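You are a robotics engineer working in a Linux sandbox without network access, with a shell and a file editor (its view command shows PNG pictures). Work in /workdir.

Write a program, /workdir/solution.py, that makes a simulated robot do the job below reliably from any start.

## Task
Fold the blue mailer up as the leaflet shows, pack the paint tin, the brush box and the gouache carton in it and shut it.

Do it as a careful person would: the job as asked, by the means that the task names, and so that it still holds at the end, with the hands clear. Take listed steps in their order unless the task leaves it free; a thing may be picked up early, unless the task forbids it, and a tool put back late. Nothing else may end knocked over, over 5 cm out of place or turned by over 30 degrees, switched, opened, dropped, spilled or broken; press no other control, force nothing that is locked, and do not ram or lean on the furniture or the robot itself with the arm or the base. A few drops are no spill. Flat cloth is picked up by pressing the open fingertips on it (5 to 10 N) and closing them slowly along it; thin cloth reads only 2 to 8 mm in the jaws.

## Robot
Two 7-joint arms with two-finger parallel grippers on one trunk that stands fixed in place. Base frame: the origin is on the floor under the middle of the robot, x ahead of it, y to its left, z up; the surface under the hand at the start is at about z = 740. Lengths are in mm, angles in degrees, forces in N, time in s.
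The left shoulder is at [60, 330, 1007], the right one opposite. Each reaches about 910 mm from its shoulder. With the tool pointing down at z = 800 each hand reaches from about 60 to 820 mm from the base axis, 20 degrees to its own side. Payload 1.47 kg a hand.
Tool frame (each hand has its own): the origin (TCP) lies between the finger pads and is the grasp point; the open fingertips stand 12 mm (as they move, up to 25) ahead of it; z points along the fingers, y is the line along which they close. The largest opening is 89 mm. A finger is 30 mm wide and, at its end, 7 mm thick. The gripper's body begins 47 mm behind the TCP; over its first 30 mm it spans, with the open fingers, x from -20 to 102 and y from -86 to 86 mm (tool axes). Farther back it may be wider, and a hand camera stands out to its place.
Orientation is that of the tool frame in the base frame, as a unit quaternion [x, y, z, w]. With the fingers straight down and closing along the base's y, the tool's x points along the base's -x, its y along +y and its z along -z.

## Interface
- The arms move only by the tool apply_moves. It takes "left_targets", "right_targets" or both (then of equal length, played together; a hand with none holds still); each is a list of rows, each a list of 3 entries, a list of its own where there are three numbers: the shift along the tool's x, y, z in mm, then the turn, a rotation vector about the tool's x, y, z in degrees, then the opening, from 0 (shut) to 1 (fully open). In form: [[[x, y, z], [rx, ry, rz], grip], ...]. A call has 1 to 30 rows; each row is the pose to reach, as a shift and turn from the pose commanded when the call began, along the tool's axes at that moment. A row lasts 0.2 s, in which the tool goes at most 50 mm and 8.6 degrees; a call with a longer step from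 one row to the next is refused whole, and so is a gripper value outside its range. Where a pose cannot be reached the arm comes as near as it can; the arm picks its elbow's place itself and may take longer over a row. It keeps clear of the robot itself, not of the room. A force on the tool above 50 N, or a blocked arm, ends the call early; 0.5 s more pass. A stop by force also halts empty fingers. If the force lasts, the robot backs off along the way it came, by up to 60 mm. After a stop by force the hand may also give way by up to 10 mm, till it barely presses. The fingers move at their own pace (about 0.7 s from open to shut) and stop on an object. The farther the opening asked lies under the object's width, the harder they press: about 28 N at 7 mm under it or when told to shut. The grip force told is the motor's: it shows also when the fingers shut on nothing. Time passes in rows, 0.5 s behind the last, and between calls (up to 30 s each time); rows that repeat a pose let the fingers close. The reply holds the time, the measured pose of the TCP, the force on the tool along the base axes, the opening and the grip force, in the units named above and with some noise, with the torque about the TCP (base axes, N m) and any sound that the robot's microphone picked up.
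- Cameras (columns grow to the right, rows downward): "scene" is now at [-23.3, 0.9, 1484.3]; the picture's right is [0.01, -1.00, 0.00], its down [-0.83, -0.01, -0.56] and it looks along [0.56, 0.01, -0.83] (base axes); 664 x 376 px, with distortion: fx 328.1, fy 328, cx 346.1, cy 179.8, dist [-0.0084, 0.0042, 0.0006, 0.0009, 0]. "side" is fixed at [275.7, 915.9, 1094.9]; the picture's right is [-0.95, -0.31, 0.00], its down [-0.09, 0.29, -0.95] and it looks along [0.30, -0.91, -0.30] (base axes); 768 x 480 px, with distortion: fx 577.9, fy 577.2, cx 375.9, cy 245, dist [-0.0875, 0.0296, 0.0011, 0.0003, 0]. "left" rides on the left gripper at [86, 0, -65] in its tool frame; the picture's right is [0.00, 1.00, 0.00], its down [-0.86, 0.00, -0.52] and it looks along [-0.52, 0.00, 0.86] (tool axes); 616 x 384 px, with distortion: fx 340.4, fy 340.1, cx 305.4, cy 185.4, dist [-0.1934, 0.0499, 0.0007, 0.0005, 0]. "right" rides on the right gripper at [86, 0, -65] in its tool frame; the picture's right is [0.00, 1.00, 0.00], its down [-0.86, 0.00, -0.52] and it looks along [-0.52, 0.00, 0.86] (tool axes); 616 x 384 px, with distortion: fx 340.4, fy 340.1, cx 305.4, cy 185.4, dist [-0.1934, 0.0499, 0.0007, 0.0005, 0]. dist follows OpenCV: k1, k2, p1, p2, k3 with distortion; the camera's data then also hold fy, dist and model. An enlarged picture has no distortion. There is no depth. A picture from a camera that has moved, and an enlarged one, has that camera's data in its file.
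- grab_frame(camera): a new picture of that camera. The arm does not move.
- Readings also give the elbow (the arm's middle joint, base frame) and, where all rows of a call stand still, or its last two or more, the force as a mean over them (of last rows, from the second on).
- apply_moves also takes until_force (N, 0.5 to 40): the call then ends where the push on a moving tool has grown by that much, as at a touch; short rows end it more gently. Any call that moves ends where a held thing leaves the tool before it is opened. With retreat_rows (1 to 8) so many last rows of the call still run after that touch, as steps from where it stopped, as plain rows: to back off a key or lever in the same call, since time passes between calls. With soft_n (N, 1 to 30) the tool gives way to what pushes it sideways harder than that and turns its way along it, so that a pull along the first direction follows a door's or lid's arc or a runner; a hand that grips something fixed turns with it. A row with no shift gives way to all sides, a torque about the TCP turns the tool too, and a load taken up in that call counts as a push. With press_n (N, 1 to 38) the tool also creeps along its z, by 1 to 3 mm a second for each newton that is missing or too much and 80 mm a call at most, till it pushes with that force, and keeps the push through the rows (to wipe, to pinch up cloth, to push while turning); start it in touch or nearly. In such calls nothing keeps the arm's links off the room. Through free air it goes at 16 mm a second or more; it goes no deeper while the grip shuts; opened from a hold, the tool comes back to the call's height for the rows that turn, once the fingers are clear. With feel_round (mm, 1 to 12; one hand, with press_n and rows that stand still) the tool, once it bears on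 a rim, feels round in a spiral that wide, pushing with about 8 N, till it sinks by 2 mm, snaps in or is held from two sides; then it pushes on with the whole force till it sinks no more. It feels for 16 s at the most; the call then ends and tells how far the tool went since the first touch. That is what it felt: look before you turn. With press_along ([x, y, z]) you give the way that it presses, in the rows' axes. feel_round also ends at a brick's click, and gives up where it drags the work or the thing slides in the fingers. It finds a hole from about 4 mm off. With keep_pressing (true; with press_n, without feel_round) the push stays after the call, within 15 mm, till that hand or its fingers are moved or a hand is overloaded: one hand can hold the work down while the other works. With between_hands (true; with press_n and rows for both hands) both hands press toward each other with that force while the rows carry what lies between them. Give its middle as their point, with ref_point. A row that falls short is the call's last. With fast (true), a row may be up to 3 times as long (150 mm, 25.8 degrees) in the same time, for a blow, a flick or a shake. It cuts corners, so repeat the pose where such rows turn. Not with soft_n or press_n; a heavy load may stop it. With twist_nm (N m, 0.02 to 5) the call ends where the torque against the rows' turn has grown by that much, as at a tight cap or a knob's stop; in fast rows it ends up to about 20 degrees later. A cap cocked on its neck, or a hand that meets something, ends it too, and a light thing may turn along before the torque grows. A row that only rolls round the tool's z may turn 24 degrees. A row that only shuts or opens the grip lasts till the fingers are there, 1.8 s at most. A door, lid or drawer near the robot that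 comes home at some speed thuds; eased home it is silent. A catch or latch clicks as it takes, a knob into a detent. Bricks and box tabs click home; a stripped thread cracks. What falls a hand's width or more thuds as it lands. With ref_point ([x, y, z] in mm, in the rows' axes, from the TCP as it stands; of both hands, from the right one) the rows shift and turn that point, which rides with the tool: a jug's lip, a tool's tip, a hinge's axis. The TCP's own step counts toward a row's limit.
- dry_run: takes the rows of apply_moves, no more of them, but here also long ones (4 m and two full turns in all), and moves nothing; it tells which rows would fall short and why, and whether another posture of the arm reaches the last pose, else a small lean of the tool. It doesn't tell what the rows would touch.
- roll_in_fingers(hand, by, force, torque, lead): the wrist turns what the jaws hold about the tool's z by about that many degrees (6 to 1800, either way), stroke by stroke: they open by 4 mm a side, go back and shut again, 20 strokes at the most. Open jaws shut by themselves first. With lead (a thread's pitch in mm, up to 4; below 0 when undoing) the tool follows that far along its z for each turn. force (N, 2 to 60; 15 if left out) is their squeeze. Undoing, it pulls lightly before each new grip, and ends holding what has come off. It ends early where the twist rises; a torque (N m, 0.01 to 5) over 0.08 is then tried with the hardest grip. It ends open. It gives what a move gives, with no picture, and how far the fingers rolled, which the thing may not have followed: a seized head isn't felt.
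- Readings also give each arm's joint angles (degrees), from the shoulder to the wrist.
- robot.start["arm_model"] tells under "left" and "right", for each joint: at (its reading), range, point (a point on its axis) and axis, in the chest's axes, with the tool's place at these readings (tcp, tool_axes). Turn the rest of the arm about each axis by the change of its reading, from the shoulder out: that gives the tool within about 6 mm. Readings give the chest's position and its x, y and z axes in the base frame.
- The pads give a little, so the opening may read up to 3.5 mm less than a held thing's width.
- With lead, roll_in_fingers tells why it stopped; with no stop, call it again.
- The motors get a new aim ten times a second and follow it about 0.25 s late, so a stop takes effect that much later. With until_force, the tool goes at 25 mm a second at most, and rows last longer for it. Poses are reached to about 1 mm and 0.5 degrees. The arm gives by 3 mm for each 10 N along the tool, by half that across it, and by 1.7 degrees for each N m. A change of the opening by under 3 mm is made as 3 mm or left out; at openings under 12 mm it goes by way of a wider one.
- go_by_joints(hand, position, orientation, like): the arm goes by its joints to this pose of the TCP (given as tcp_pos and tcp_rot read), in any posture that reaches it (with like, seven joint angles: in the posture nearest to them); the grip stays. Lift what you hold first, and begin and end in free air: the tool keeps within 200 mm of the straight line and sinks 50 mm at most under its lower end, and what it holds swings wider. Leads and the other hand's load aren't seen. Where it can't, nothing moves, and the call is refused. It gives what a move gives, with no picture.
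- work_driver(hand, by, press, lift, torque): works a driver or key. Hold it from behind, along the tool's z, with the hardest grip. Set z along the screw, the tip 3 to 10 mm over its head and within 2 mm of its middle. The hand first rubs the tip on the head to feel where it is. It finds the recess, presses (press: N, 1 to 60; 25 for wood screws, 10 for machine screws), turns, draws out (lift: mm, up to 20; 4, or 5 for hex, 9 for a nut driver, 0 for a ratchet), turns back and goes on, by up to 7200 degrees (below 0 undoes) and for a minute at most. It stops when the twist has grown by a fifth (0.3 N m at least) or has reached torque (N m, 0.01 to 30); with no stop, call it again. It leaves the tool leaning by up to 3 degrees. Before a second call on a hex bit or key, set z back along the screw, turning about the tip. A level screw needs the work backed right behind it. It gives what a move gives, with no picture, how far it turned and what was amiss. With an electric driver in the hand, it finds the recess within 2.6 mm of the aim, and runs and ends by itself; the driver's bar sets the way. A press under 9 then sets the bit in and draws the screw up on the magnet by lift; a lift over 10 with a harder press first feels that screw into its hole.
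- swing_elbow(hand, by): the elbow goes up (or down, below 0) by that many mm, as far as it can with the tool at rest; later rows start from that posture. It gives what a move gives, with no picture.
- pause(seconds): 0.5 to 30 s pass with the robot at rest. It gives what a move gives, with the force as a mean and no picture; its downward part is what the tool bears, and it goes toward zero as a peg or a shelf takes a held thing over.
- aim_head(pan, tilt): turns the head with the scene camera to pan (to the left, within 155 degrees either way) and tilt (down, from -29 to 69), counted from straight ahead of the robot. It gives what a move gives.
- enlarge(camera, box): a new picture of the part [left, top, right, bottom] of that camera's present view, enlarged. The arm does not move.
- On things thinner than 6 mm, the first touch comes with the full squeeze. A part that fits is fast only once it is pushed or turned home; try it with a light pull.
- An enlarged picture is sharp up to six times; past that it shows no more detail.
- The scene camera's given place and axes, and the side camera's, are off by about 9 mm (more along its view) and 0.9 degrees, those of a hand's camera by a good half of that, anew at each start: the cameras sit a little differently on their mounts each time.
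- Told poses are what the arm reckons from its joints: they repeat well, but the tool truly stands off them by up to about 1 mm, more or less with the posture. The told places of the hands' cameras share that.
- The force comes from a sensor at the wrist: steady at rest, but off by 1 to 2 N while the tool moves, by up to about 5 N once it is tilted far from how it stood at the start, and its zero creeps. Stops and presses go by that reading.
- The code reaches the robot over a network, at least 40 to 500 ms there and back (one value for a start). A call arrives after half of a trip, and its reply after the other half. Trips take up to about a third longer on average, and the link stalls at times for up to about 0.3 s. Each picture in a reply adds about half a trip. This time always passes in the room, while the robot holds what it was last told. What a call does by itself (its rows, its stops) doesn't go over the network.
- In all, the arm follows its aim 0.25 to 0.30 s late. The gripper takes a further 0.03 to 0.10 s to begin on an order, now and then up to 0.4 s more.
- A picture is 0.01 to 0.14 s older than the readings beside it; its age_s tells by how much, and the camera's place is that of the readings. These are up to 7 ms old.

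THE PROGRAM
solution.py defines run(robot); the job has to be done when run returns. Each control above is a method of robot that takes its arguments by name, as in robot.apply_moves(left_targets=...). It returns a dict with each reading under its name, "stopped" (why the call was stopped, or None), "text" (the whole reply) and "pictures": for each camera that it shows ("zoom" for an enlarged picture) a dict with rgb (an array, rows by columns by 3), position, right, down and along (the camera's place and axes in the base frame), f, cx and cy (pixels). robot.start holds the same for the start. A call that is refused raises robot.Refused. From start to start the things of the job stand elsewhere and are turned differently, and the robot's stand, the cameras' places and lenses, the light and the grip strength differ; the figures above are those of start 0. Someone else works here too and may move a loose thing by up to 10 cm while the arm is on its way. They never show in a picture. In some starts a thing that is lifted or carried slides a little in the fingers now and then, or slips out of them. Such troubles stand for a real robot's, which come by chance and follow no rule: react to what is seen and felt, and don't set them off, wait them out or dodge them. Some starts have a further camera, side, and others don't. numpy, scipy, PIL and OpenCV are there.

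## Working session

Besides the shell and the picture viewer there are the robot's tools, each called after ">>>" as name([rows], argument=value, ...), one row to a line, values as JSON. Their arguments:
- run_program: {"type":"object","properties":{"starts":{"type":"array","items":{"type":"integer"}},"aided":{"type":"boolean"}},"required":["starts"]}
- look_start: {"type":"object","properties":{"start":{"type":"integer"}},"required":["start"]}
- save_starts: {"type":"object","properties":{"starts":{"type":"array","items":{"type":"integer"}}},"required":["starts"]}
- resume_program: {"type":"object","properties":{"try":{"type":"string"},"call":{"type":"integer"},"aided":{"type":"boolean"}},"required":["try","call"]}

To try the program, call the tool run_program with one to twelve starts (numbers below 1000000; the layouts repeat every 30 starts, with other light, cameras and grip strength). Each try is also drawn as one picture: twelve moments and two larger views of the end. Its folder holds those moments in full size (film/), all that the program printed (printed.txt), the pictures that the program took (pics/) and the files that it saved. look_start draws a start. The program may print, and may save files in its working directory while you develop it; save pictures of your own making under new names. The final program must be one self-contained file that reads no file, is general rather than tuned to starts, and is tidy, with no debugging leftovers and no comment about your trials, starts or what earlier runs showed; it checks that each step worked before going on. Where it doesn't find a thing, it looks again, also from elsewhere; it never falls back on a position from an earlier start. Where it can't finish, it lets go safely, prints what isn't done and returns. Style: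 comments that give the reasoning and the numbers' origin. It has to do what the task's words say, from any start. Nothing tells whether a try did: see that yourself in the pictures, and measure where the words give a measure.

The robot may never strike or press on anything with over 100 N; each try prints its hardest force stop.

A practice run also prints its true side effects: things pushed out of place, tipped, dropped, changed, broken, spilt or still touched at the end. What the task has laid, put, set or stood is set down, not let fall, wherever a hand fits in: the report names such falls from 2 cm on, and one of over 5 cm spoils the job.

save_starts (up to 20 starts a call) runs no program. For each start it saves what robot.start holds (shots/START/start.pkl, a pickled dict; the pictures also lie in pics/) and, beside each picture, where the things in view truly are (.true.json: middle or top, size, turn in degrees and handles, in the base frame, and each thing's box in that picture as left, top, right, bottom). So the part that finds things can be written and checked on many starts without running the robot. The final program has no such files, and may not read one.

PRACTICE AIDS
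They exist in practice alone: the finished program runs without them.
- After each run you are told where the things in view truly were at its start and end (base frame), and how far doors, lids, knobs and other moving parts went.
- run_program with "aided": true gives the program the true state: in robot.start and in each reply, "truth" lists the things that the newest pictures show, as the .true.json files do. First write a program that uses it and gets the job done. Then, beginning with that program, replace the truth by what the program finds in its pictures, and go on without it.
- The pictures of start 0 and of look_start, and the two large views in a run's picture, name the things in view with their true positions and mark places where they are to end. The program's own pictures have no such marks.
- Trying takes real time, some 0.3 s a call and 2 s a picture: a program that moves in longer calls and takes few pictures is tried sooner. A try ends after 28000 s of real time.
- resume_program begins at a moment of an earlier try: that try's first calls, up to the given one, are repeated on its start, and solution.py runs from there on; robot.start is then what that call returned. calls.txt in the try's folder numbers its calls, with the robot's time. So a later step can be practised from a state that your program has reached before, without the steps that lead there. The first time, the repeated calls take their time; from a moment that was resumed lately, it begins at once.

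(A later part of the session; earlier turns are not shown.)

```bash
cd /workdir; cat src/1_rig.py
```

```text
"""Fold a die-cut mailer, pack three goods in it and shut it, with two arms.

The mailer weighs under a newton and its creases are far stiffer than its grip on the table, so
one hand always holds it while the other folds.  Folded card springs back: a crease keeps about
0.63 of (fold - 8 degrees) after some seconds, so every panel is folded well past its place.

A jointed model of the mailer is fitted to the pictures before and after each step.  The fit says
where to go and whether the step worked; a step that did not is tried again.

Lengths are in mm, angles in degrees, forces in N.
"""
import itertools
import math
import re
from collections import namedtuple
from functools import partial

import cv2
import numpy as np
from scipy.spatial.transform import Rotation


class Trouble(Exception):
    """A step did not go as meant; the hands let go and it may be tried again."""


class Refusal(Trouble):
    """The robot refused a call, and nothing has moved."""


# ---------------------------------------------------------------------------------- geometry

TABLE = 740.0
UP = np.array([0.0, 0.0, 1.0])
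DOWN = -UP
LEFT, RIGHT = -1, 1                  # a side is also the sign of the mailer's u on that side
HAND = {LEFT: "left", RIGHT: "right"}

FULL = 88.8                          # the largest opening, as it reads
TIP = 24.0                           # shut fingertips stand this far ahead of the TCP
PAD = 6.3                            # a fingertip's thickness
PAD_HALF = 15.0                      # and half its width

# A pose of a hand: the TCP, the tool's axes as columns, the opening.  None leaves a part as it is.
Pose = namedtuple("Pose", "p R gap")
STAY = Pose(None, None, None)


def sin(angle):
    return math.sin(math.radians(angle))


def cos(angle):
    return math.cos(math.radians(angle))


def vec(*parts):
    return np.array(parts, float)


def unit(v):
    return np.asarray(v, float) / np.linalg.norm(v)


def turned(axis, angle):
    return Rotation.from_rotvec(unit(axis) * math.radians(angle)).as_matrix()


def turn_of(R):
    """The rotation vector of R, in degrees."""
    return np.degrees(Rotation.from_matrix(R).as_rotvec())


def wrap(angle, period=360):
    return (angle + period / 2) % period - period / 2


def tip_ahead(gap):
    """How far the fingertips stand ahead of the TCP: they swing on links 55 mm long."""
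    return math.sqrt(55 ** 2 - (gap / 2 - 8.9) ** 2) - 30


def jaws(gap):
    return Pose(None, None, gap)


def wait(seconds):
    return [STAY] * round(seconds / 0.2)


def shifted(pose, by):
    return pose._replace(p=pose.p + by)


def steps_between(a, b, step, turn):
    """How many rows it takes from pose a to pose b."""
    swing = np.linalg.norm(turn_of(a.R.T @ b.R))
    return max(1, math.ceil(max(np.linalg.norm(b.p - a.p) / step, swing / turn) - 1e-6))


def between(a, b, count):
    """Poses on the straight way from a (left out) to b, all with b's opening."""
    swing = Rotation.from_matrix(a.R.T @ b.R).as_rotvec()
    return [Pose(a.p + (b.p - a.p) * t, a.R @ Rotation.from_rotvec(swing * t).as_matrix(), b.gap)
            for t in np.arange(1, count + 1) / count]


class Place:
    """A frame on the table.  For the mailer, u runs to its right, v to its back and w up."""

    def __init__(self, x, y, yaw):
        self.x, self.y, self.yaw = float(x), float(y), float(yaw)
        self.origin = vec(x, y, TABLE)
        self.R = turned(UP, yaw)

    def world(self, points):
        return self.origin + np.asarray(points, float) @ self.R.T

    def local(self, points):
        return (np.asarray(points, float) - self.origin) @ self.R

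    def pose(self, at, z, x, gap=None, spot=(0, 0, TIP)):
        """The hand with its z and x axes along these, and the given spot of the tool at a point."""
        z = unit(z)
        x = unit(x - z * (z @ x))
        R = self.R @ np.column_stack([x, np.cross(z, x), z])
        return Pose(self.world(at) - R @ spot, R, gap)

    def apart(self, other):
        """The distance and the turn to another place."""
        return vec(math.hypot(other.x - self.x, other.y - self.y), abs(wrap(other.yaw - self.yaw)))


BASE = Place(0, 0, 0)


# -------------------------------------------------------------------------------------- arms

Plan = namedtuple("Plan", "score postures")

ELBOW_BOUND = -375.0     # the table's right end abuts a wall: that elbow stays by its shoulder
WRIST_LEVER = 200.0      # weighs a radian of turn against mm of shift in the inverse kinematics


class Arm:
    """One arm's kinematics, to choose postures and to foresee where the links will be."""

    def __init__(self, model, chest, chest_axes):
        axes = np.array(chest_axes, float)
        self.at = np.array(model["at"], float)
        self.low, self.high = np.array(model["range"], float).T
        self.points = chest + np.array(model["point"]) @ axes
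        self.axes = np.array([unit(a) for a in model["axis"]]) @ axes
        self.tcp = chest + np.array(model["tcp"]) @ axes
        self.tool = (np.array(model["tool_axes"]) @ axes).T

    def forward(self, q):
        """The TCP, the tool's axes, and a point on and the direction of each joint's axis."""
        turns = Rotation.from_rotvec(self.axes * np.radians(q - self.at)[:, None]).as_matrix()
        R, t = np.eye(3), np.zeros(3)
        points, axes = np.empty((7, 3)), np.empty((7, 3))
        for i, turn in enumerate(turns):
            points[i], axes[i] = R @ self.points[i] + t, R @ self.axes[i]
            t = t + R @ (self.points[i] - turn @ self.points[i])
            R = R @ turn
        return R @ self.tcp + t, R @ self.tool, points, axes

    def reach(self, pose, q, fresh=False):
        """The posture for a pose by least joint motion from q, as the robot does it in rows.

        A fresh search keeps q's swing of the elbow (joint 3) and stays within the joints' ranges.
        """
        for _ in range(50 if fresh else 15):
            p, R, points, axes = self.forward(q)
            error = np.r_[pose.p - p, WRIST_LEVER * np.radians(turn_of(pose.R @ R.T))]
            if np.linalg.norm(error) < 0.5:
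                return q
            J = np.vstack([np.cross(axes, p - points).T, WRIST_LEVER * axes.T])
            if fresh:
                J[:, 2] = 0
            step = np.degrees(J.T @ np.linalg.solve(J @ J.T + 30 * np.eye(6), error))
            q = q + step * min(1, 25 / np.abs(step).max())
            if fresh:
                q = np.clip(np.r_[q[:6], wrap(q[6])], self.low, self.high)
        return None

    def follow(self, q, way):
        """The postures along a way that begins at posture q, or None if it is out of reach."""
        postures = [q]
        for a, b in zip(way, way[1:]):
            for pose in between(a, b, steps_between(a, b, 50, 15)):
                postures.append(self.reach(pose, postures[-1]))
                if postures[-1] is None:
                    return None
        return np.array(postures)

    def rate(self, postures, other=None, gap=0):
        """The room left in the joints, in degrees (20 at best), less a price for odd postures and
        for coming near the other arm's balls."""
        room = min(np.minimum(postures - self.low, self.high - postures).min(),
                   postures[:, 3].min() - 25)              # a straight elbow has no reach left
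        room = min(room, 8 + room / 3, 20)
        some = postures[::-2]
        elbow = min(self.forward(q)[2][3][1] for q in some)
        apart = 99 if other is None else min(clearance(self.balls(q, gap), other) for q in some)
        swing = np.abs(postures[:, 2]).max()
        return room - max(0, swing - 15) / 7 - max(0, ELBOW_BOUND - elbow) / 3 - max(0, 15 - apart) / 1.5

    def plan(self, way, other=None):
        """The best postures for a way; the score is below zero if there are no good ones."""
        toward = way[0].p - self.points[0]
        heading = math.degrees(math.atan2(toward[1], toward[0])) * self.axes[0][2]
        best, gap = Plan(-99, None), max(pose.gap or 0 for pose in way)
        for swing in (0, 25, -25, 50, -50):
            found = []
            for roll in (0, 90, -90):
                q = self.reach(way[0], vec(heading, 10, swing, 100, roll, 70, 0), fresh=True)
                if q is None or any(np.abs(q - known).max() < 10 for known in found):
                    continue
                found.append(q)
                postures = self.follow(q, way)
                if postures is not None:
                    best = max(best, Plan(self.rate(postures, other, gap), postures), key=lambda plan: plan.score)
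            if best.score > 15 - abs(swing) / 10:
                break
        return best

    def balls(self, q, gap):
        """Balls (x, y, z, radius) that cover the arm and hand; the sizes are off its pictures."""
        p, R, at, axes = self.forward(q)
        bend = at[4] - axes[4] * 342.5 * np.sign(axes[4] @ (at[4] - at[3]))
        links = ((at[0], at[2], 62), (at[3] - 40 * axes[3], at[3] + 40 * axes[3], 62),
                 (at[3], bend, 58), (bend, at[4], 52),
                 (at[4] - 40 * axes[5], at[4] + 40 * axes[5], 52), (at[6] - 110 * R[:, 2], at[6], 46))
        balls = [(*point, radius) for a, b, radius in links
                 for point in np.linspace(a, b, round(np.linalg.norm(b - a) / 40) + 1)]
        hand = [(0, 0, -120, 42), (-36, 0, -100, 28), (86, 0, -65, 25), (55, 0, -85, 22)]
        for s in (-1, 1):
            hand += [(0, 18 * s, -80, 38), (0, (36 + 0.36 * gap) * s, -48, 22),
                     (0, (gap / 2 + 8) * s, -18, 20), (0, (gap / 2 + 2) * s, tip_ahead(gap) - 14, 17)]
        return np.array(balls + [(*(p + R @ ball[:3]), ball[3]) for ball in hand])


def clearance(balls, others):
    """The least gap between two sets of balls."""
    distance = np.linalg.norm(balls[:, None, :3] - others[None, :, :3], axis=2)
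    return (distance - balls[:, None, 3] - others[None, :, 3]).min()


# Where the hands wait: high up, beside the work and out of the head camera's view of it.
PARK = {LEFT: BASE.pose((390, 500, 260), DOWN, vec(1, -1, 0)),
        RIGHT: BASE.pose((390, -290, 280), DOWN, vec(1, 1, 0))}


class Rig:
    """The robot's controls in terms of poses in the base frame."""

    def __init__(self, robot):
        self.robot = robot
        self.now = start = robot.start
        self.arms = {side: Arm(start["arm_model"][hand], np.array(start["chest position"]),
                               start["chest axes"]) for side, hand in HAND.items()}
        self.told = {side: self.measured(side) for side in HAND}
        self.holds = {}                        # side: the opening under which the thing is lost
        self.clicks = 0
        self.things = list                     # gives a set of balls for each thing to keep off

    def call(self, control, **arguments):
        try:
            reply = getattr(self.robot, control)(**arguments)
        except self.robot.Refused as refusal:
            raise Refusal(f"{control} was refused: {refusal}") from None
        self.now = {**self.now, **reply}       # a reply with only a picture has no readings
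        self.clicks += sum(line.count("click") for line in reply["text"].splitlines()
                           if line.startswith("heard"))
        return reply

    def read(self, side, name):
        return np.array(self.now[f"{HAND[side]}_{name}"], float)

    def opening(self, side):
        return float(self.read(side, "opening"))

    def measured(self, side):
        R = Rotation.from_quat(self.read(side, "tcp_rot")).as_matrix()
        return Pose(self.read(side, "tcp_pos"), R, min(self.opening(side), FULL))

    def spot(self, side, spot=(0, 0, TIP)):
        pose = self.measured(side)
        return pose.p + pose.R @ spot

    def balls(self, side):
        return self.arms[side].balls(self.read(side, "joint angles"), self.opening(side))

    def move(self, ways, step=40, turn=8, **options):
        """Play a way (a list of poses) for one hand or both; the n-th poses are reached together.

        step and turn are the mm and degrees per row.  Returns whether until_force ended it.
        """
        rows = {side: [self.told[side]] for side in ways}
        for i in range(max(map(len, ways.values()))):
            goals = {}
            for side, way in ways.items():
                goal = way[i] if i < len(way) else STAY
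                goals[side] = Pose(*(old if new is None else new
                                     for old, new in zip(rows[side][-1], goal)))
            count = max(steps_between(rows[side][-1], goals[side], step, turn) for side in ways)
            for side in ways:
                rows[side] += between(rows[side][-1], goals[side], count)
        for first in range(1, len(rows[side]), 30):
            stop = self.play({side: rows[side][first:first + 30] for side in ways}, options)
            if "as much as was asked" in stop:
                return True
            if "left the tool" in stop:
                # A panel that springs off the fingers is reported like this too.  Nothing that
                # was held is lost (play has seen to that), so go on from the same row.
                row = first + int(re.search(r"row (\d+)", stop).group(1)) - 1
                return self.move({side: rows[side][row:] or [STAY] for side in ways},
                                 step, turn, **options)
            if stop:
                raise Trouble(stop)
        return False

    def play(self, batch, options):
        """One call of apply_moves; returns why it stopped, or an empty text."""
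        targets = {}
        for side, poses in batch.items():
            p, R, _ = self.told[side]
            targets[HAND[side] + "_targets"] = [
                [(R.T @ (pose.p - p)).tolist(), turn_of(R.T @ pose.R).tolist(), pose.gap / FULL]
                for pose in poses]
        reply = self.call("apply_moves", **targets, **options)
        stop = reply["stopped"] or ""
        short = "hand out of reach" in reply["text"]
        for side, poses in batch.items():
            self.told[side] = poses[-1]
            if stop or short or "press_n" in options:
                self.told[side] = self.measured(side)._replace(gap=poses[-1].gap)
        if short:
            raise Trouble("a pose was out of reach")
        for side, least in list(self.holds.items()):
            if self.opening(side) < least:
                del self.holds[side]
                raise Trouble(f"the {HAND[side]} hand lost what it held")
        return stop

    def go(self, side, *way, **options):
        return self.move({side: way}, **options)

    def grip(self, side, what, width, gap=0):
        """Close on a thing of that width; a row of its own lasts till the fingers press."""
        self.go(side, jaws(gap))
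        if not width - 1.6 - width / 10 < self.opening(side) < width + 3:
            raise Trouble(f"the {HAND[side]} hand did not get {what} "
                          f"(it reads {self.opening(side):.1f} mm)")
        self.holds[side] = max(width - 3.5, 1.2)

    def release(self, side, gap):
        self.holds.pop(side, None)
        self.go(side, jaws(gap))

    def touch(self, side, pose, force=2):
        """Feel toward a pose that lies beyond a surface."""
        if not self.go(side, pose, step=1.5, until_force=force):
            raise Trouble(f"the {HAND[side]} hand felt nothing where it should")

    def press(self, side, force):
        """Bear straight down with that force until this hand is moved again."""
        self.go(side, *wait(1.6), press_n=force, keep_pressing=True,
                press_along=(self.told[side].R.T @ DOWN).tolist())

    def exert(self, forces):
        """Shift hands that point down and touch something, till their sensors read these forces.

        An arm gives by 0.3 mm a newton along the fingers, and by about 1 mm across them.
        """
        for _ in range(6):
            missing = {side: force - self.read(side, "force") for side, force in forces.items()}
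            if max(np.linalg.norm(error) for error in missing.values()) < 3:
                return
            self.move({side: [shifted(self.told[side], -np.clip(error * (0.6, 0.6, 0.3), -6, 6)), STAY, STAY]
                       for side, error in missing.items()}, step=3)

    def pause(self, seconds):
        self.call("pause", seconds=seconds)

    def plan(self, side, way, other=None):
        return self.arms[side].plan(way, self.balls(-side) if other is None else other)

    def fly(self, side, *way, other=None):
        """Go by joints to the first pose of a way, in the posture that suits all of the way."""
        plan = self.plan(side, way, other)
        if plan.score < -15:
            raise Trouble(f"the {HAND[side]} arm cannot reach there")
        for route in self.routes(side, plan.postures[0], way[0]):
            try:
                for q, pose in route:
                    self.call("go_by_joints", hand=HAND[side], position=pose.p.tolist(),
                              orientation=Rotation.from_matrix(pose.R).as_quat().tolist(),
                              like=q.tolist())
                    self.told[side] = pose._replace(gap=self.told[side].gap)
                    if self.now["stopped"]:
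                        self.told[side] = self.measured(side)._replace(gap=self.told[side].gap)
                        raise Trouble(self.now["stopped"])
                return
            except Refusal:
                continue
        raise Trouble(f"the {HAND[side]} arm found no way")

    def routes(self, side, goal, pose):
        """Ways by joints to a posture, the clear and short ones first.

        Joints move in step, so the hand swings wide; where that would brush something, the way
        leads over a higher pose above its start or end, or over the parking place.
        """
        arm, gap = self.arms[side], self.opening(side)
        here = self.read(side, "joint angles")
        obstacles = [balls for balls in self.things() + [self.balls(-side)] if len(balls)]

        def room(q):
            balls = arm.balls(q, gap)
            over_table = (balls[:, 2] - balls[:, 3]).min() - TABLE - 25      # goods are 25 high
            from_wall = (balls[:, 1] - balls[:, 3]).min() - (ELBOW_BOUND - 105)
            return [over_table, from_wall] + [clearance(balls, thing) for thing in obstacles]

        def above(q, low):
            high = shifted(low, UP * max(TABLE + 300 - low.p[2], 0))
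            postures = arm.follow(q, [low, high])
            if postures is None or arm.rate(postures) < -10 or high.p[2] < low.p[2] + 30:
                return []
            return [(postures[-1], high)]

        rise, fall = above(here, self.measured(side)), above(goal, pose)
        park = [(arm.plan([PARK[side]]).postures[0], PARK[side])]
        wanted = np.minimum(np.minimum(room(here), room(goal)), 20) - 3
        rated = []
        for via in ([], rise, fall, rise + fall, park, rise + park + fall):
            route = via + [(goal, pose)]
            corners = [here] + [q for q, _ in route]
            spare = min((room(q) - wanted).min() for a, b in zip(corners, corners[1:])
                        for q in np.linspace(a, b, int(np.abs(b - a).max() / 6) + 3))
            rated.append((min(spare, 0), route))
        return [route for _, route in sorted(rated, key=lambda pair: -pair[0])]

    def parked(self, side):
        return np.linalg.norm(self.told[side].p - PARK[side].p) < 5

    def park(self, side):
        if not self.parked(side):
            self.fly(side, PARK[side])
```

```bash
cd /workdir; cat src/2_bodies.py src/3_sight.py
```

```text
# -------------------------------------------------------------------- the mailer and the goods
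# All sizes were measured on rectified pictures of the flat die-cut and of the goods.

CARD = 3.0
MID = CARD / 2           # the creases lie in the middle of the card
HALF_U, HALF_V = 102.5, 61.5     # from the middle of the base to its creases
WALL = 68.5              # the height of the front and back walls
EAR_U = 99.3             # the ears' creases
LID = 117.0              # the lid's depth
WING_U = 91.7            # the creases of the lid's wings
RIM = 72.5               # the top of a locked side wall


def die_cut():
    """name: (parent, a point of its crease, the way out from the crease, its flat outline)."""
    def whole(half):
        return half + [(-u, v) for u, v in half[::-1]]

    cut = {
        "base": (None, None, None, whole([(102.5, -61.5), (102.5, 61.5)])),
        "front": ("base", (0, -HALF_V), (0, -1),
                  whole([(0.1, -119), (8, -122.3), (11, -130), (100, -130), (100, -61.5)])),
        "back": ("base", (0, HALF_V), (0, 1), whole([(100, 61.5), (100, 130)])),
        "lid": ("back", (0, HALF_V + WALL), (0, 1), whole([(92.3, 130), (92.3, 247)])),
        "flap": ("lid", (0, HALF_V + WALL + LID), (0, 1),
                 whole([(86.5, 247), (86.5, 291), (81.5, 303.5), (69, 309)]))}
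    ear = [(99.3, 64.3), (153, 64.8), (156.2, 68), (156.2, 112.7), (131.7, 125.6), (99.3, 127.7)]
    wing = [(91.7, 132), (99.5, 133), (109.5, 137), (123.5, 147), (133.5, 158), (150.5, 183),
            (150.5, 220.4), (91.7, 241)]
    for side, hand in HAND.items():
        for name, parent, u, outline in (
                ("front ear", "front", EAR_U, [(u, -v) for u, v in ear]),
                ("back ear", "back", EAR_U, ear),
                ("wing", "lid", WING_U, wing),
                ("outer wall", "base", HALF_U, [(102.5, -62.3), (172, -62.3), (172, 62.3), (102.5, 62.3)]),
                ("wall top", f"{hand} outer wall", 172, [(172, -58.8), (178.7, -58.5), (178.7, 58.5), (172, 58.8)]),
                ("inner wall", f"{hand} wall top", 178.7, [(178.7, -58.5), (244.5, -55), (244.5, 55), (178.7, 58.5)])):
            cut[f"{hand} {name}"] = (parent, (side * u, 0), (side, 0), [(side * u, v) for u, v in outline])
    return cut


def ring(corners, spacing):
    """Points round an outline, anticlockwise and at most that far apart."""
    corners = np.array(corners, float)
    if cv2.contourArea(corners.astype(np.float32), oriented=True) < 0:
        corners = corners[::-1]
    return np.vstack([np.linspace(a, b, math.ceil(np.linalg.norm(b - a) / spacing), endpoint=False)
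                      for a, b in zip(corners, np.roll(corners, -1, axis=0))])


def at_height(points, w):
    return np.column_stack([points, np.full(len(points), w)])


class Body:
    """Something to be found in pictures: a colour, and faces that depend on named values."""

    def __init__(self, **values):
        self.values = values

    def __getitem__(self, name):
        return self.values[name]

    def but(self, changes):
        """A copy with some values changed."""
        copy = object.__new__(type(self))
        copy.__dict__ = {**self.__dict__, "values": {**self.values, **changes}}
        return copy

    @property
    def place(self):
        return Place(self["x"], self["y"], self["yaw"])

    def at(self, place):
        return self.but(dict(x=place.x, y=place.y, yaw=place.yaw))


class Mailer(Body):
    """Stiff panels joined by creases.  A panel's value is its fold, toward the inside."""

    colour = "blue"
    CUT = die_cut()
    RINGS = {name: ring(panel[3], 9) for name, panel in CUT.items()}

    def __init__(self, x, y, yaw):
        super().__init__(x=x, y=y, yaw=yaw, **{name: 0.0 for name in self.CUT if name != "base"})

    def panels(self):
        """name: (R, t) that carry the flat panel to where it is."""
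        place = self.place
        found = {"base": (place.R, place.origin)}
        for name, (parent, point, out, _) in self.CUT.items():
            if parent:
                R, t = found[parent]
                fold, crease = turned(vec(out[1], -out[0], 0), self[name]), vec(*point, MID)
                found[name] = (R @ fold, t + R @ (crease - fold @ crease))
        return found

    def faces(self):
        """Both faces of each panel, anticlockwise as seen from outside; the cut edges are brown."""
        return [face @ R.T + t for name, (R, t) in self.panels().items()
                for face in (at_height(self.RINGS[name], CARD), at_height(self.RINGS[name][::-1], 0))]

    def outline(self):
        return np.vstack([face[::2] for face in self.faces()[::2]])

    def balls(self):
        middles = [face.mean(axis=0) for face in self.faces()[::2]]
        return at_height(np.vstack([self.outline(), middles]), 5)

    @property
    def slope(self):
        """The lid's direction: 0 is straight back, 90 upright and 180 shut."""
        return self["back"] + self["lid"]


class Good(Body):
    """A flat block; z is the height of its middle and pitch tips its length."""

    def __init__(self, name, colour, length, width, height):
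        super().__init__(x=0.0, y=0.0, yaw=0.0, z=TABLE + height / 2, pitch=0.0)
        self.name, self.colour = name, colour
        self.length, self.width, self.height = length, width, height
        self.shape = []
        half = vec(length, width, height) / 2
        for axis in (2, 0, 1):
            i, j = (axis + 1) % 3, (axis + 2) % 3
            flat = ring([(-half[i], -half[j]), (half[i], -half[j]), (half[i], half[j]), (-half[i], half[j])], 5)
            for sign in (1, -1):
                self.shape.append(np.roll(at_height(flat[::sign], sign * half[axis]), i, axis=1))
        if colour == "white":            # its shaded sides are no brighter than the table
            self.shape = self.shape[:1]

    @property
    def middle(self):
        return vec(self["x"], self["y"], self["z"])

    def faces(self):
        R = turned(UP, self["yaw"]) @ turned(vec(0, 1, 0), self["pitch"])
        return [face @ R.T + self.middle for face in self.shape]


# ------------------------------------------------------------------------------------- sight

def tint(rgb, colour):
    """How much of a colour there is: as an amount that mixes linearly at edges, and as a share.

    rgb is relative to the table's colour, which takes out the light and the camera's cast.  The
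    share does not depend on shade; it is about 1 on the thing and about 0 elsewhere.
    """
    r, g, b = cv2.split(rgb)
    level = (r + g + b) / 3 + 0.03
    if colour == "white":
        # Paper is a sixth brighter than the table and lacks its green.
        amount = np.minimum(np.minimum(r, g), b)
        return amount, amount + np.clip(4 * ((r + b) / 2 - g) / level, 0, 0.25)
    amount, none, full = {"blue": (b - r, 0.1, 0.55), "red": (r - g, 0.25, 0.8),
                          "green": (g - (r + b) / 2, 0.04, 0.22)}[colour]
    return amount, np.clip((amount / level - none) / (full - none), 0, 1)


def sample(image, pixels, outside=0):
    pixels = pixels.astype(np.float32)
    return cv2.remap(image, pixels[..., 0], pixels[..., 1], cv2.INTER_LINEAR,
                     borderMode=cv2.BORDER_CONSTANT, borderValue=outside)


def table_grid(x, y, cell, z=TABLE):
    """A level grid of points over these ranges; rows run along x."""
    xs, ys = np.meshgrid(np.arange(*x, cell), np.arange(*y, cell), indexing="ij")
    return np.dstack([xs, ys, np.full(xs.shape, z)])


class View:
    """A picture with its camera, and with what the robot itself hides in it marked."""

    def __init__(self, camera, picture, mount, robot_balls):
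        self.camera = camera
        self.raw = picture["rgb"].astype(np.float32)
        self.told = (np.array(picture["position"], float),
                     np.column_stack([picture["right"], picture["down"], picture["along"]]))
        self.focal = vec(picture["f"], picture.get("fy", picture["f"]))
        self.centre = vec(picture["cx"], picture["cy"])
        self.lens = np.array(picture.get("dist", np.zeros(5)), float)
        self.remount(mount)
        self.open = self.unhidden(robot_balls)
        self.balance(vec(1, 1, 1))

    def unhidden(self, balls):
        """1 where the line of sight passes all these balls by 3 mm, tried at every fourth pixel."""
        rows, columns = self.raw.shape[:2]
        pixels = np.dstack(np.meshgrid(np.arange(1.5, columns, 4), np.arange(1.5, rows, 4)))
        flat = cv2.undistortPoints(((pixels - self.centre) / self.focal).reshape(-1, 1, 2), np.eye(3), self.lens)
        rays = at_height(flat[:, 0], 1) @ self.axes.T
        rays /= np.linalg.norm(rays, axis=1)[:, None]
        offsets = balls[:, :3] - self.position
        tangent = (offsets ** 2).sum(axis=1) - (balls[:, 3] + 3) ** 2
        apart = tangent > 25 ** 2                     # leaves out the camera's own bracket
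        hidden = (rays @ offsets[apart].T > np.sqrt(tangent[apart])).any(axis=1)
        shown = cv2.resize(1 - hidden.reshape(pixels.shape[:2]).astype(np.float32), (columns, rows))
        shown[:3] = shown[-3:] = shown[:, :3] = shown[:, -3:] = 0
        return shown

    def remount(self, mount):
        """Correct the told camera by a shift and a turn along its own axes."""
        position, axes = self.told
        self.position = position + axes @ mount[:3]
        self.axes = axes @ Rotation.from_rotvec(np.radians(mount[3:])).as_matrix()

    def balance(self, table_colour):
        self.rgb = cv2.GaussianBlur(self.raw, (0, 0), 0.7) / table_colour.astype(np.float32)
        self.tints = {}

    def table_colour(self):
        """The commonest hue on the table top is the table's own."""
        pixels = self.project(table_grid((400, 850), (-450, 550), 6))
        smooth = cv2.GaussianBlur(self.raw, (0, 0), 1.5)
        colours = sample(smooth, pixels)[sample(self.open, pixels) > 0.99] + 1
        r, g, b = np.log(colours).T
        hue = np.column_stack([(b - r) / 3, g - (r + b) / 2])
        # Whatever the cast, the blue card and the goods are far more colourful than the table.
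        pale = (np.abs(hue[:, 0] + 0.05) < 0.13) & (np.abs(hue[:, 1] - 0.05) < 0.08)
        middle = np.median(hue[pale], axis=0)
        for reach in (0.06, 0.04, 0.03):
            near = np.linalg.norm(hue - middle, axis=1) < reach
            middle = hue[near].mean(axis=0)
        return np.median(colours[near], axis=0)

    def tint(self, colour):
        if colour not in self.tints:
            self.tints[colour] = tint(self.rgb, colour)
        return self.tints[colour]

    def depth(self, points):
        return np.maximum((points - self.position) @ self.axes[:, 2], 20)

    def project(self, points):
        xy = ((points - self.position) @ self.axes[:, :2]) / self.depth(points)[..., None]
        xy = np.clip(xy, -2.5, 2.5)
        x, y = xy[..., 0], xy[..., 1]
        k1, k2, p1, p2, k3 = self.lens
        r2 = x * x + y * y
        radial = 1 + r2 * (k1 + r2 * (k2 + r2 * k3))
        bent = np.stack([x * radial + 2 * p1 * x * y + p2 * (r2 + 2 * x * x),
                         y * radial + 2 * p2 * x * y + p1 * (r2 + 2 * y * y)], axis=-1)
        return self.centre + self.focal * bent

    def shown(self, faces):
        """The indices of the faces turned to the camera."""
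        found = []
        for i, face in enumerate(faces):
            n = len(face) // 3
            if np.cross(face[n] - face[0], face[2 * n] - face[0]) @ (self.position - face[0]) > 0:
                found.append(i)
        return found

    def silhouette(self, faces):
        mask = np.zeros(self.open.shape, np.uint8)
        for i in self.shown(faces):
            cv2.fillPoly(mask, [np.round(self.project(faces[i]) * 8).astype(np.int32)], 1, shift=3)
        return mask

    def rim(self, faces):
        """The pieces of the faces' outlines that bound the silhouette and are in plain view.

        Returns the indices of each piece's two ends among all points, and its outward normal.
        """
        firsts = np.cumsum([0] + [len(face) for face in faces])
        pairs = [np.column_stack([index, np.roll(index, -1)]) for index in
                 (np.arange(firsts[i], firsts[i + 1]) for i in self.shown(faces))]
        pairs = np.vstack(pairs + [np.zeros((0, 2), int)])
        ends = self.project(np.vstack(faces))[pairs]
        middle, along = ends.mean(axis=1), ends[:, 1] - ends[:, 0]
        length = np.linalg.norm(along, axis=1)
        normal = along[:, ::-1] * (-1, 1) / np.maximum(length, 1e-6)[:, None]
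        if not len(pairs):
            return pairs, normal
        mask = self.silhouette(faces).astype(np.float32)
        probe = middle[:, None] + normal[:, None] * vec(-3, 2, 4, 7)[:, None]
        inside = sample(mask, probe)
        keep = ((length > 1.5) & (inside[:, 0] > 0.5) & (inside[:, 1:].max(axis=1) < 0.5)
                & (sample(self.open, probe).min(axis=1) > 0.99))
        return pairs[keep], normal[keep]

    def edges(self, colour, pixels, normals, reach):
        """How far along each normal the colour ends, in pixels; NaN where it does not."""
        amount, share = self.tint(colour)
        offsets = np.arange(-reach - 3, reach + 3.1, 0.5)
        line = pixels[:, None] + normals[:, None] * offsets[:, None]
        aside = 1.5 * normals[:, None, ::-1] * (-1, 1)
        amount, share = (sum(sample(image, line + k * aside) for k in (-1, 0, 1)) / 3
                         for image in (amount, share))
        fall = amount[:, 4:-8] - amount[:, 8:-4]
        sound = ((share[:, :-12] - share[:, 12:] > (0.1 if colour == "white" else 0.4))
                 & (sample(self.open, line)[:, 6:-6] > 0.99))
        offsets = offsets[6:-6]
        best = np.argmax(fall * sound * np.exp(-(offsets / reach) ** 2 / 2), axis=1)
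        rows = np.arange(len(best))[:, None]
        near = np.clip(best[:, None] + np.arange(-3, 4), 0, len(offsets) - 1)
        weight = np.maximum(fall[rows, near] - fall[rows, best[:, None]] / 2, 0) + 1e-9
        found = (weight * offsets[near]).sum(axis=1) / weight.sum(axis=1)
        return np.where(sound[rows[:, 0], best] & (fall[rows[:, 0], best] > 0.02), found, np.nan)


Fit = namedtuple("Fit", "body support doubt")

MOUNT_SPREAD = vec(8, 8, 8, 0.8, 0.8, 0.8)      # how far a camera may sit off its told place


def fit(body, views, spread, mounts=None, reaches=(12, 8, 5, 3, 2.5, 2.5)):
    """Move a body's outline onto the edges of its colour, by robust least squares.

    spread gives the values that may change, each with how far it is likely to be off.  With
    mounts, those cameras' corrections are fitted too, in place.  reaches are the mm within which
    edges are sought, round by round.  The result tells the share of the outline that lies on an
    edge, and how uncertain each value is.
    """
    names, cameras = list(spread), list(mounts or ())
    scale = np.concatenate([[spread[name] for name in names]] + [MOUNT_SPREAD for _ in cameras])
    expected = np.concatenate([[body[name] for name in names]] + [np.zeros(6) for _ in cameras])
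    values = np.concatenate([expected[:len(names)]] + [mounts[camera] for camera in cameras])

    def pixels(values):
        faces = body.but(dict(zip(names, values))).faces()
        points = np.vstack(faces)
        for view in views:
            if view.camera in cameras:
                view.remount(values[len(names) + 6 * cameras.index(view.camera):][:6])
        return faces, points, [view.project(points) for view in views]

    for reach in reaches:
        nudged = [pixels(values + 0.01 * row)[2] for row in np.eye(len(values))]
        faces, points, now = pixels(values)
        slopes, misses = [np.zeros((0, len(values)))], [np.zeros(0)]
        for k, view in enumerate(views):
            pairs, normals = view.rim(faces)
            if len(pairs):
                middle = now[k][pairs].mean(axis=1)
                size = view.depth(points[pairs[:, 0]]) / view.focal[0]          # mm per pixel
                found = view.edges(body.colour, middle, normals, max(3, round(reach / np.median(size))))
                moves = [((other[k][pairs].mean(axis=1) - middle) * normals).sum(axis=1) for other in nudged]
                misses.append(found * size)
                slopes.append(np.array(moves).T * size[:, None] / 0.01)
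        slopes, misses = np.vstack(slopes), np.concatenate(misses)
        seen = ~np.isnan(misses)
        A, b, step = slopes[seen], misses[seen], np.zeros(len(values))
        for _ in range(4):
            # Neighbouring pieces share their errors, so each counts as good to 2 mm only.
            weight = (1 + ((b - A @ step) / (reach / 3)) ** 2) ** -2 / 2 ** 2
            normal = A.T @ (A * weight[:, None]) + np.diag(scale ** -2.0)
            step = np.linalg.solve(normal, A.T @ (weight * b) + (expected - values) / scale ** 2)
        values = values + step
    pixels(values)
    for i, camera in enumerate(cameras):
        mounts[camera] = values[len(names) + 6 * i:][:6]
    support = (np.abs(b - A @ step) < 1.8).sum() / max(len(misses), 20)
    doubt = dict(zip(names, np.sqrt(np.diag(np.linalg.inv(normal)))))
    return Fit(body.but(dict(zip(names, values))), support, doubt)


def search(body, view, x, y, turns, allowed=None):
    """The place within these ranges, at one of these yaws, where the body's colour matches best.

    Picture and silhouette are both laid flat on the table, where a shift of the body is nearly a
    shift of its silhouette.  Returns the body there, and its contrast with the band round it.
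    """
    small = isinstance(body, Good)
    cell, half = (2, 100) if small else (4, 480)
    z = body["z"] + body.height / 2 if small else TABLE
    pixels = view.project(table_grid((x[0] - half, x[1] + half), (y[0] - half, y[1] + half), cell, z))
    known = sample(view.open, pixels)
    share = sample(view.tint(body.colour)[1], pixels) * known
    stencil = view.project(table_grid((body["x"] - half, body["x"] + half),
                                      (body["y"] - half, body["y"] + half), cell, z))
    best = (-1, body)
    for yaw in turns:
        inner = sample(view.silhouette(body.but(dict(yaw=yaw)).faces()).astype(np.float32), stencil)
        band = cv2.dilate(inner, np.ones((9, 9))) - inner
        means = []
        for mask in (inner, band):
            count = cv2.matchTemplate(known, mask, cv2.TM_CCORR)
            means.append(cv2.matchTemplate(share, mask, cv2.TM_CCORR) / np.maximum(count, 1))
            means.append(count / max(mask.sum(), 1))
        # What is mostly hidden must not win on the strength of a small part.
        score = (means[0] - means[2]) * np.minimum(1, 1.5 * np.minimum(means[1], means[3]))
        centres = table_grid((x[0], x[1] + 2 * cell), (y[0], y[1] + 2 * cell), cell)
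        if allowed:
            score = score * allowed(centres[:score.shape[0], :score.shape[1]])
        i, j = np.unravel_index(np.argmax(score), score.shape)
        if score[i, j] > best[0]:
            best = (score[i, j], body.but(dict(x=centres[i, j, 0], y=centres[i, j, 1], yaw=float(yaw))))
    return best[1], best[0]


def scan(body, view, spread, states):
    """Find what covers most of the colour: first among these states (sets of values), and then
    by trying each of the spread's values over a wide range."""
    worth = ((2 * view.tint(body.colour)[1] - 1) * view.open
             * (view.depth(body.place.origin) / view.focal[0]) ** 2)                    # mm2

    def cover(changes):
        return worth[view.silhouette(body.but(changes).faces()) > 0].sum()

    body = start = body.but(max(states, key=cover, default={}))
    for name in list(spread) * 2:
        steps = np.linspace(-3, 3, 19)
        scores = [cover({name: start[name] + spread[name] * step}) - 40 * step ** 2 for step in steps]
        body = body.but({name: start[name] + spread[name] * steps[np.argmax(scores)]})
    return body


class Room:
    """The table top from the head camera: where it ends, and what else stands on it."""

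    CELL, X, Y = 5, (100, 1300), (-800, 1000)

    def __init__(self, views, box):
        self.grid = table_grid(self.X, self.Y, self.CELL)
        shown, bare, card = np.zeros((3, *self.grid.shape[:2]), bool)
        for view in views:               # the arms hide other parts in each
            pixels = view.project(self.grid)
            r, g, b = cv2.split(np.log(sample(cv2.GaussianBlur(view.rgb, (0, 0), 1.2), pixels) + 0.01))
            seen = sample(view.open, pixels) > 0.99
            shown |= seen
            # Shadows shift the table's hue between blue and red, but leave its green.
            bare |= seen & (np.abs(b - r) < 0.25) & (np.abs(g - (r + b) / 2 - 0.01) < 0.037)
            card |= sample(view.silhouette(box.faces()).astype(np.float32), pixels) > 0
        bare = cv2.morphologyEx(bare.astype(np.uint8), cv2.MORPH_OPEN, np.ones((5, 5)))
        card = cv2.dilate(card.astype(np.uint8), np.ones((5, 5)))
        _, labels, sizes, _ = cv2.connectedComponentsWithStats(bare | card)
        top = bare * (labels == 1 + np.argmax(sizes[1:, cv2.CC_STAT_AREA]))
        table = cv2.fillConvexPoly(np.zeros_like(top), cv2.convexHull(cv2.findNonZero(top)), 1)
        self.inside = self.CELL * (cv2.distanceTransform(table, cv2.DIST_L2, 5)
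                                   - cv2.distanceTransform(1 - table, cv2.DIST_L2, 5))
        taken = shown & (self.inside > 20) & (bare == 0) & (card == 0)
        self.taken = cv2.morphologyEx(taken.astype(np.uint8), cv2.MORPH_OPEN, np.ones((7, 7)))
        self.free = self.CELL * (cv2.distanceTransform(1 - self.taken, cv2.DIST_L2, 5)
                                 - cv2.distanceTransform(self.taken, cv2.DIST_L2, 5))
        # One picture tells no heights: what hides the table's far edge is taken to be tall.
        count, labels = cv2.connectedComponents(self.taken)
        far = (self.inside < 30) & (self.grid[..., 0] > 800)
        tall = np.isin(labels, [label for label in range(1, count) if (far & (labels == label)).sum() > 40])
        self.low = (self.inside > 0) & (cv2.dilate(tall.astype(np.uint8), np.ones((9, 9))) == 0)
        points = self.grid[::8, ::8]
        self.balls = np.vstack([at_height(points[cells[::8, ::8] > 0] + UP * w, 30)
                                for cells, top in ((self.taken, 60), (tall, 420)) for w in range(0, top + 1, 60)])

    def lookup(self, image, points):
        cells = np.round((points[..., :2] - (self.X[0], self.Y[0])) / self.CELL).astype(int)
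        cells = np.clip(cells, 0, np.array(image.shape) - 1)
        return image[cells[..., 0], cells[..., 1]]


def viewpoint(target, azimuth, lean, distance):
    """The hand that shows its camera a target, from that side and leaning away by so much.

    The camera sits at (86, 0, -65) in the tool and looks 31 degrees inward.  The fingers fill the
    foot of its picture, so the target is put 12 degrees above the middle.
    """
    out = vec(cos(azimuth), sin(azimuth), 0)
    camera = target + distance * (out * sin(19 + lean) + UP * cos(19 + lean))
    return BASE.pose(BASE.local(camera), -out * sin(lean) - UP * cos(lean), out, None, (86, 0, -65))


class Eyes:
    """Takes pictures, with each camera's mounting error and colour cast taken out."""

    def __init__(self, rig):
        self.rig = rig
        self.mounts = {camera: np.zeros(6) for camera in ("scene", "left", "right")}
        self.colours = {}
        self.head = None                  # the head camera's whole view, to aim enlargements by

    def view(self, camera, picture):
        view = View(camera, picture, self.mounts[camera],
                    np.vstack([self.rig.balls(side) for side in HAND]))
        if camera not in self.colours:
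            self.colours[camera] = view.table_colour()
        view.balance(self.colours[camera])
        return view

    def grab(self, camera):
        view = self.view(camera, self.rig.call("grab_frame", camera=camera)["pictures"][camera])
        if camera == "scene":
            self.head = view
        return view

    def close_up(self, points, margin=45):
        """The head camera's view of these points, enlarged."""
        self.head.remount(self.mounts["scene"])
        pixels = self.head.project(points)
        size = vec(*self.head.raw.shape[1::-1])
        low, high = pixels.min(axis=0), pixels.max(axis=0)
        margin *= self.head.focal[0] / self.head.depth(points).mean()
        half = size * np.clip(((high - low + 2 * margin) / size).max(), 0.2, 0.99) / 2
        middle = np.clip((low + high) / 2, half, size - half)
        box = [int(c) for c in (*(middle - half), *(middle + half))]
        return self.view("scene", self.rig.call("enlarge", camera="scene", box=box)["pictures"]["zoom"])
```

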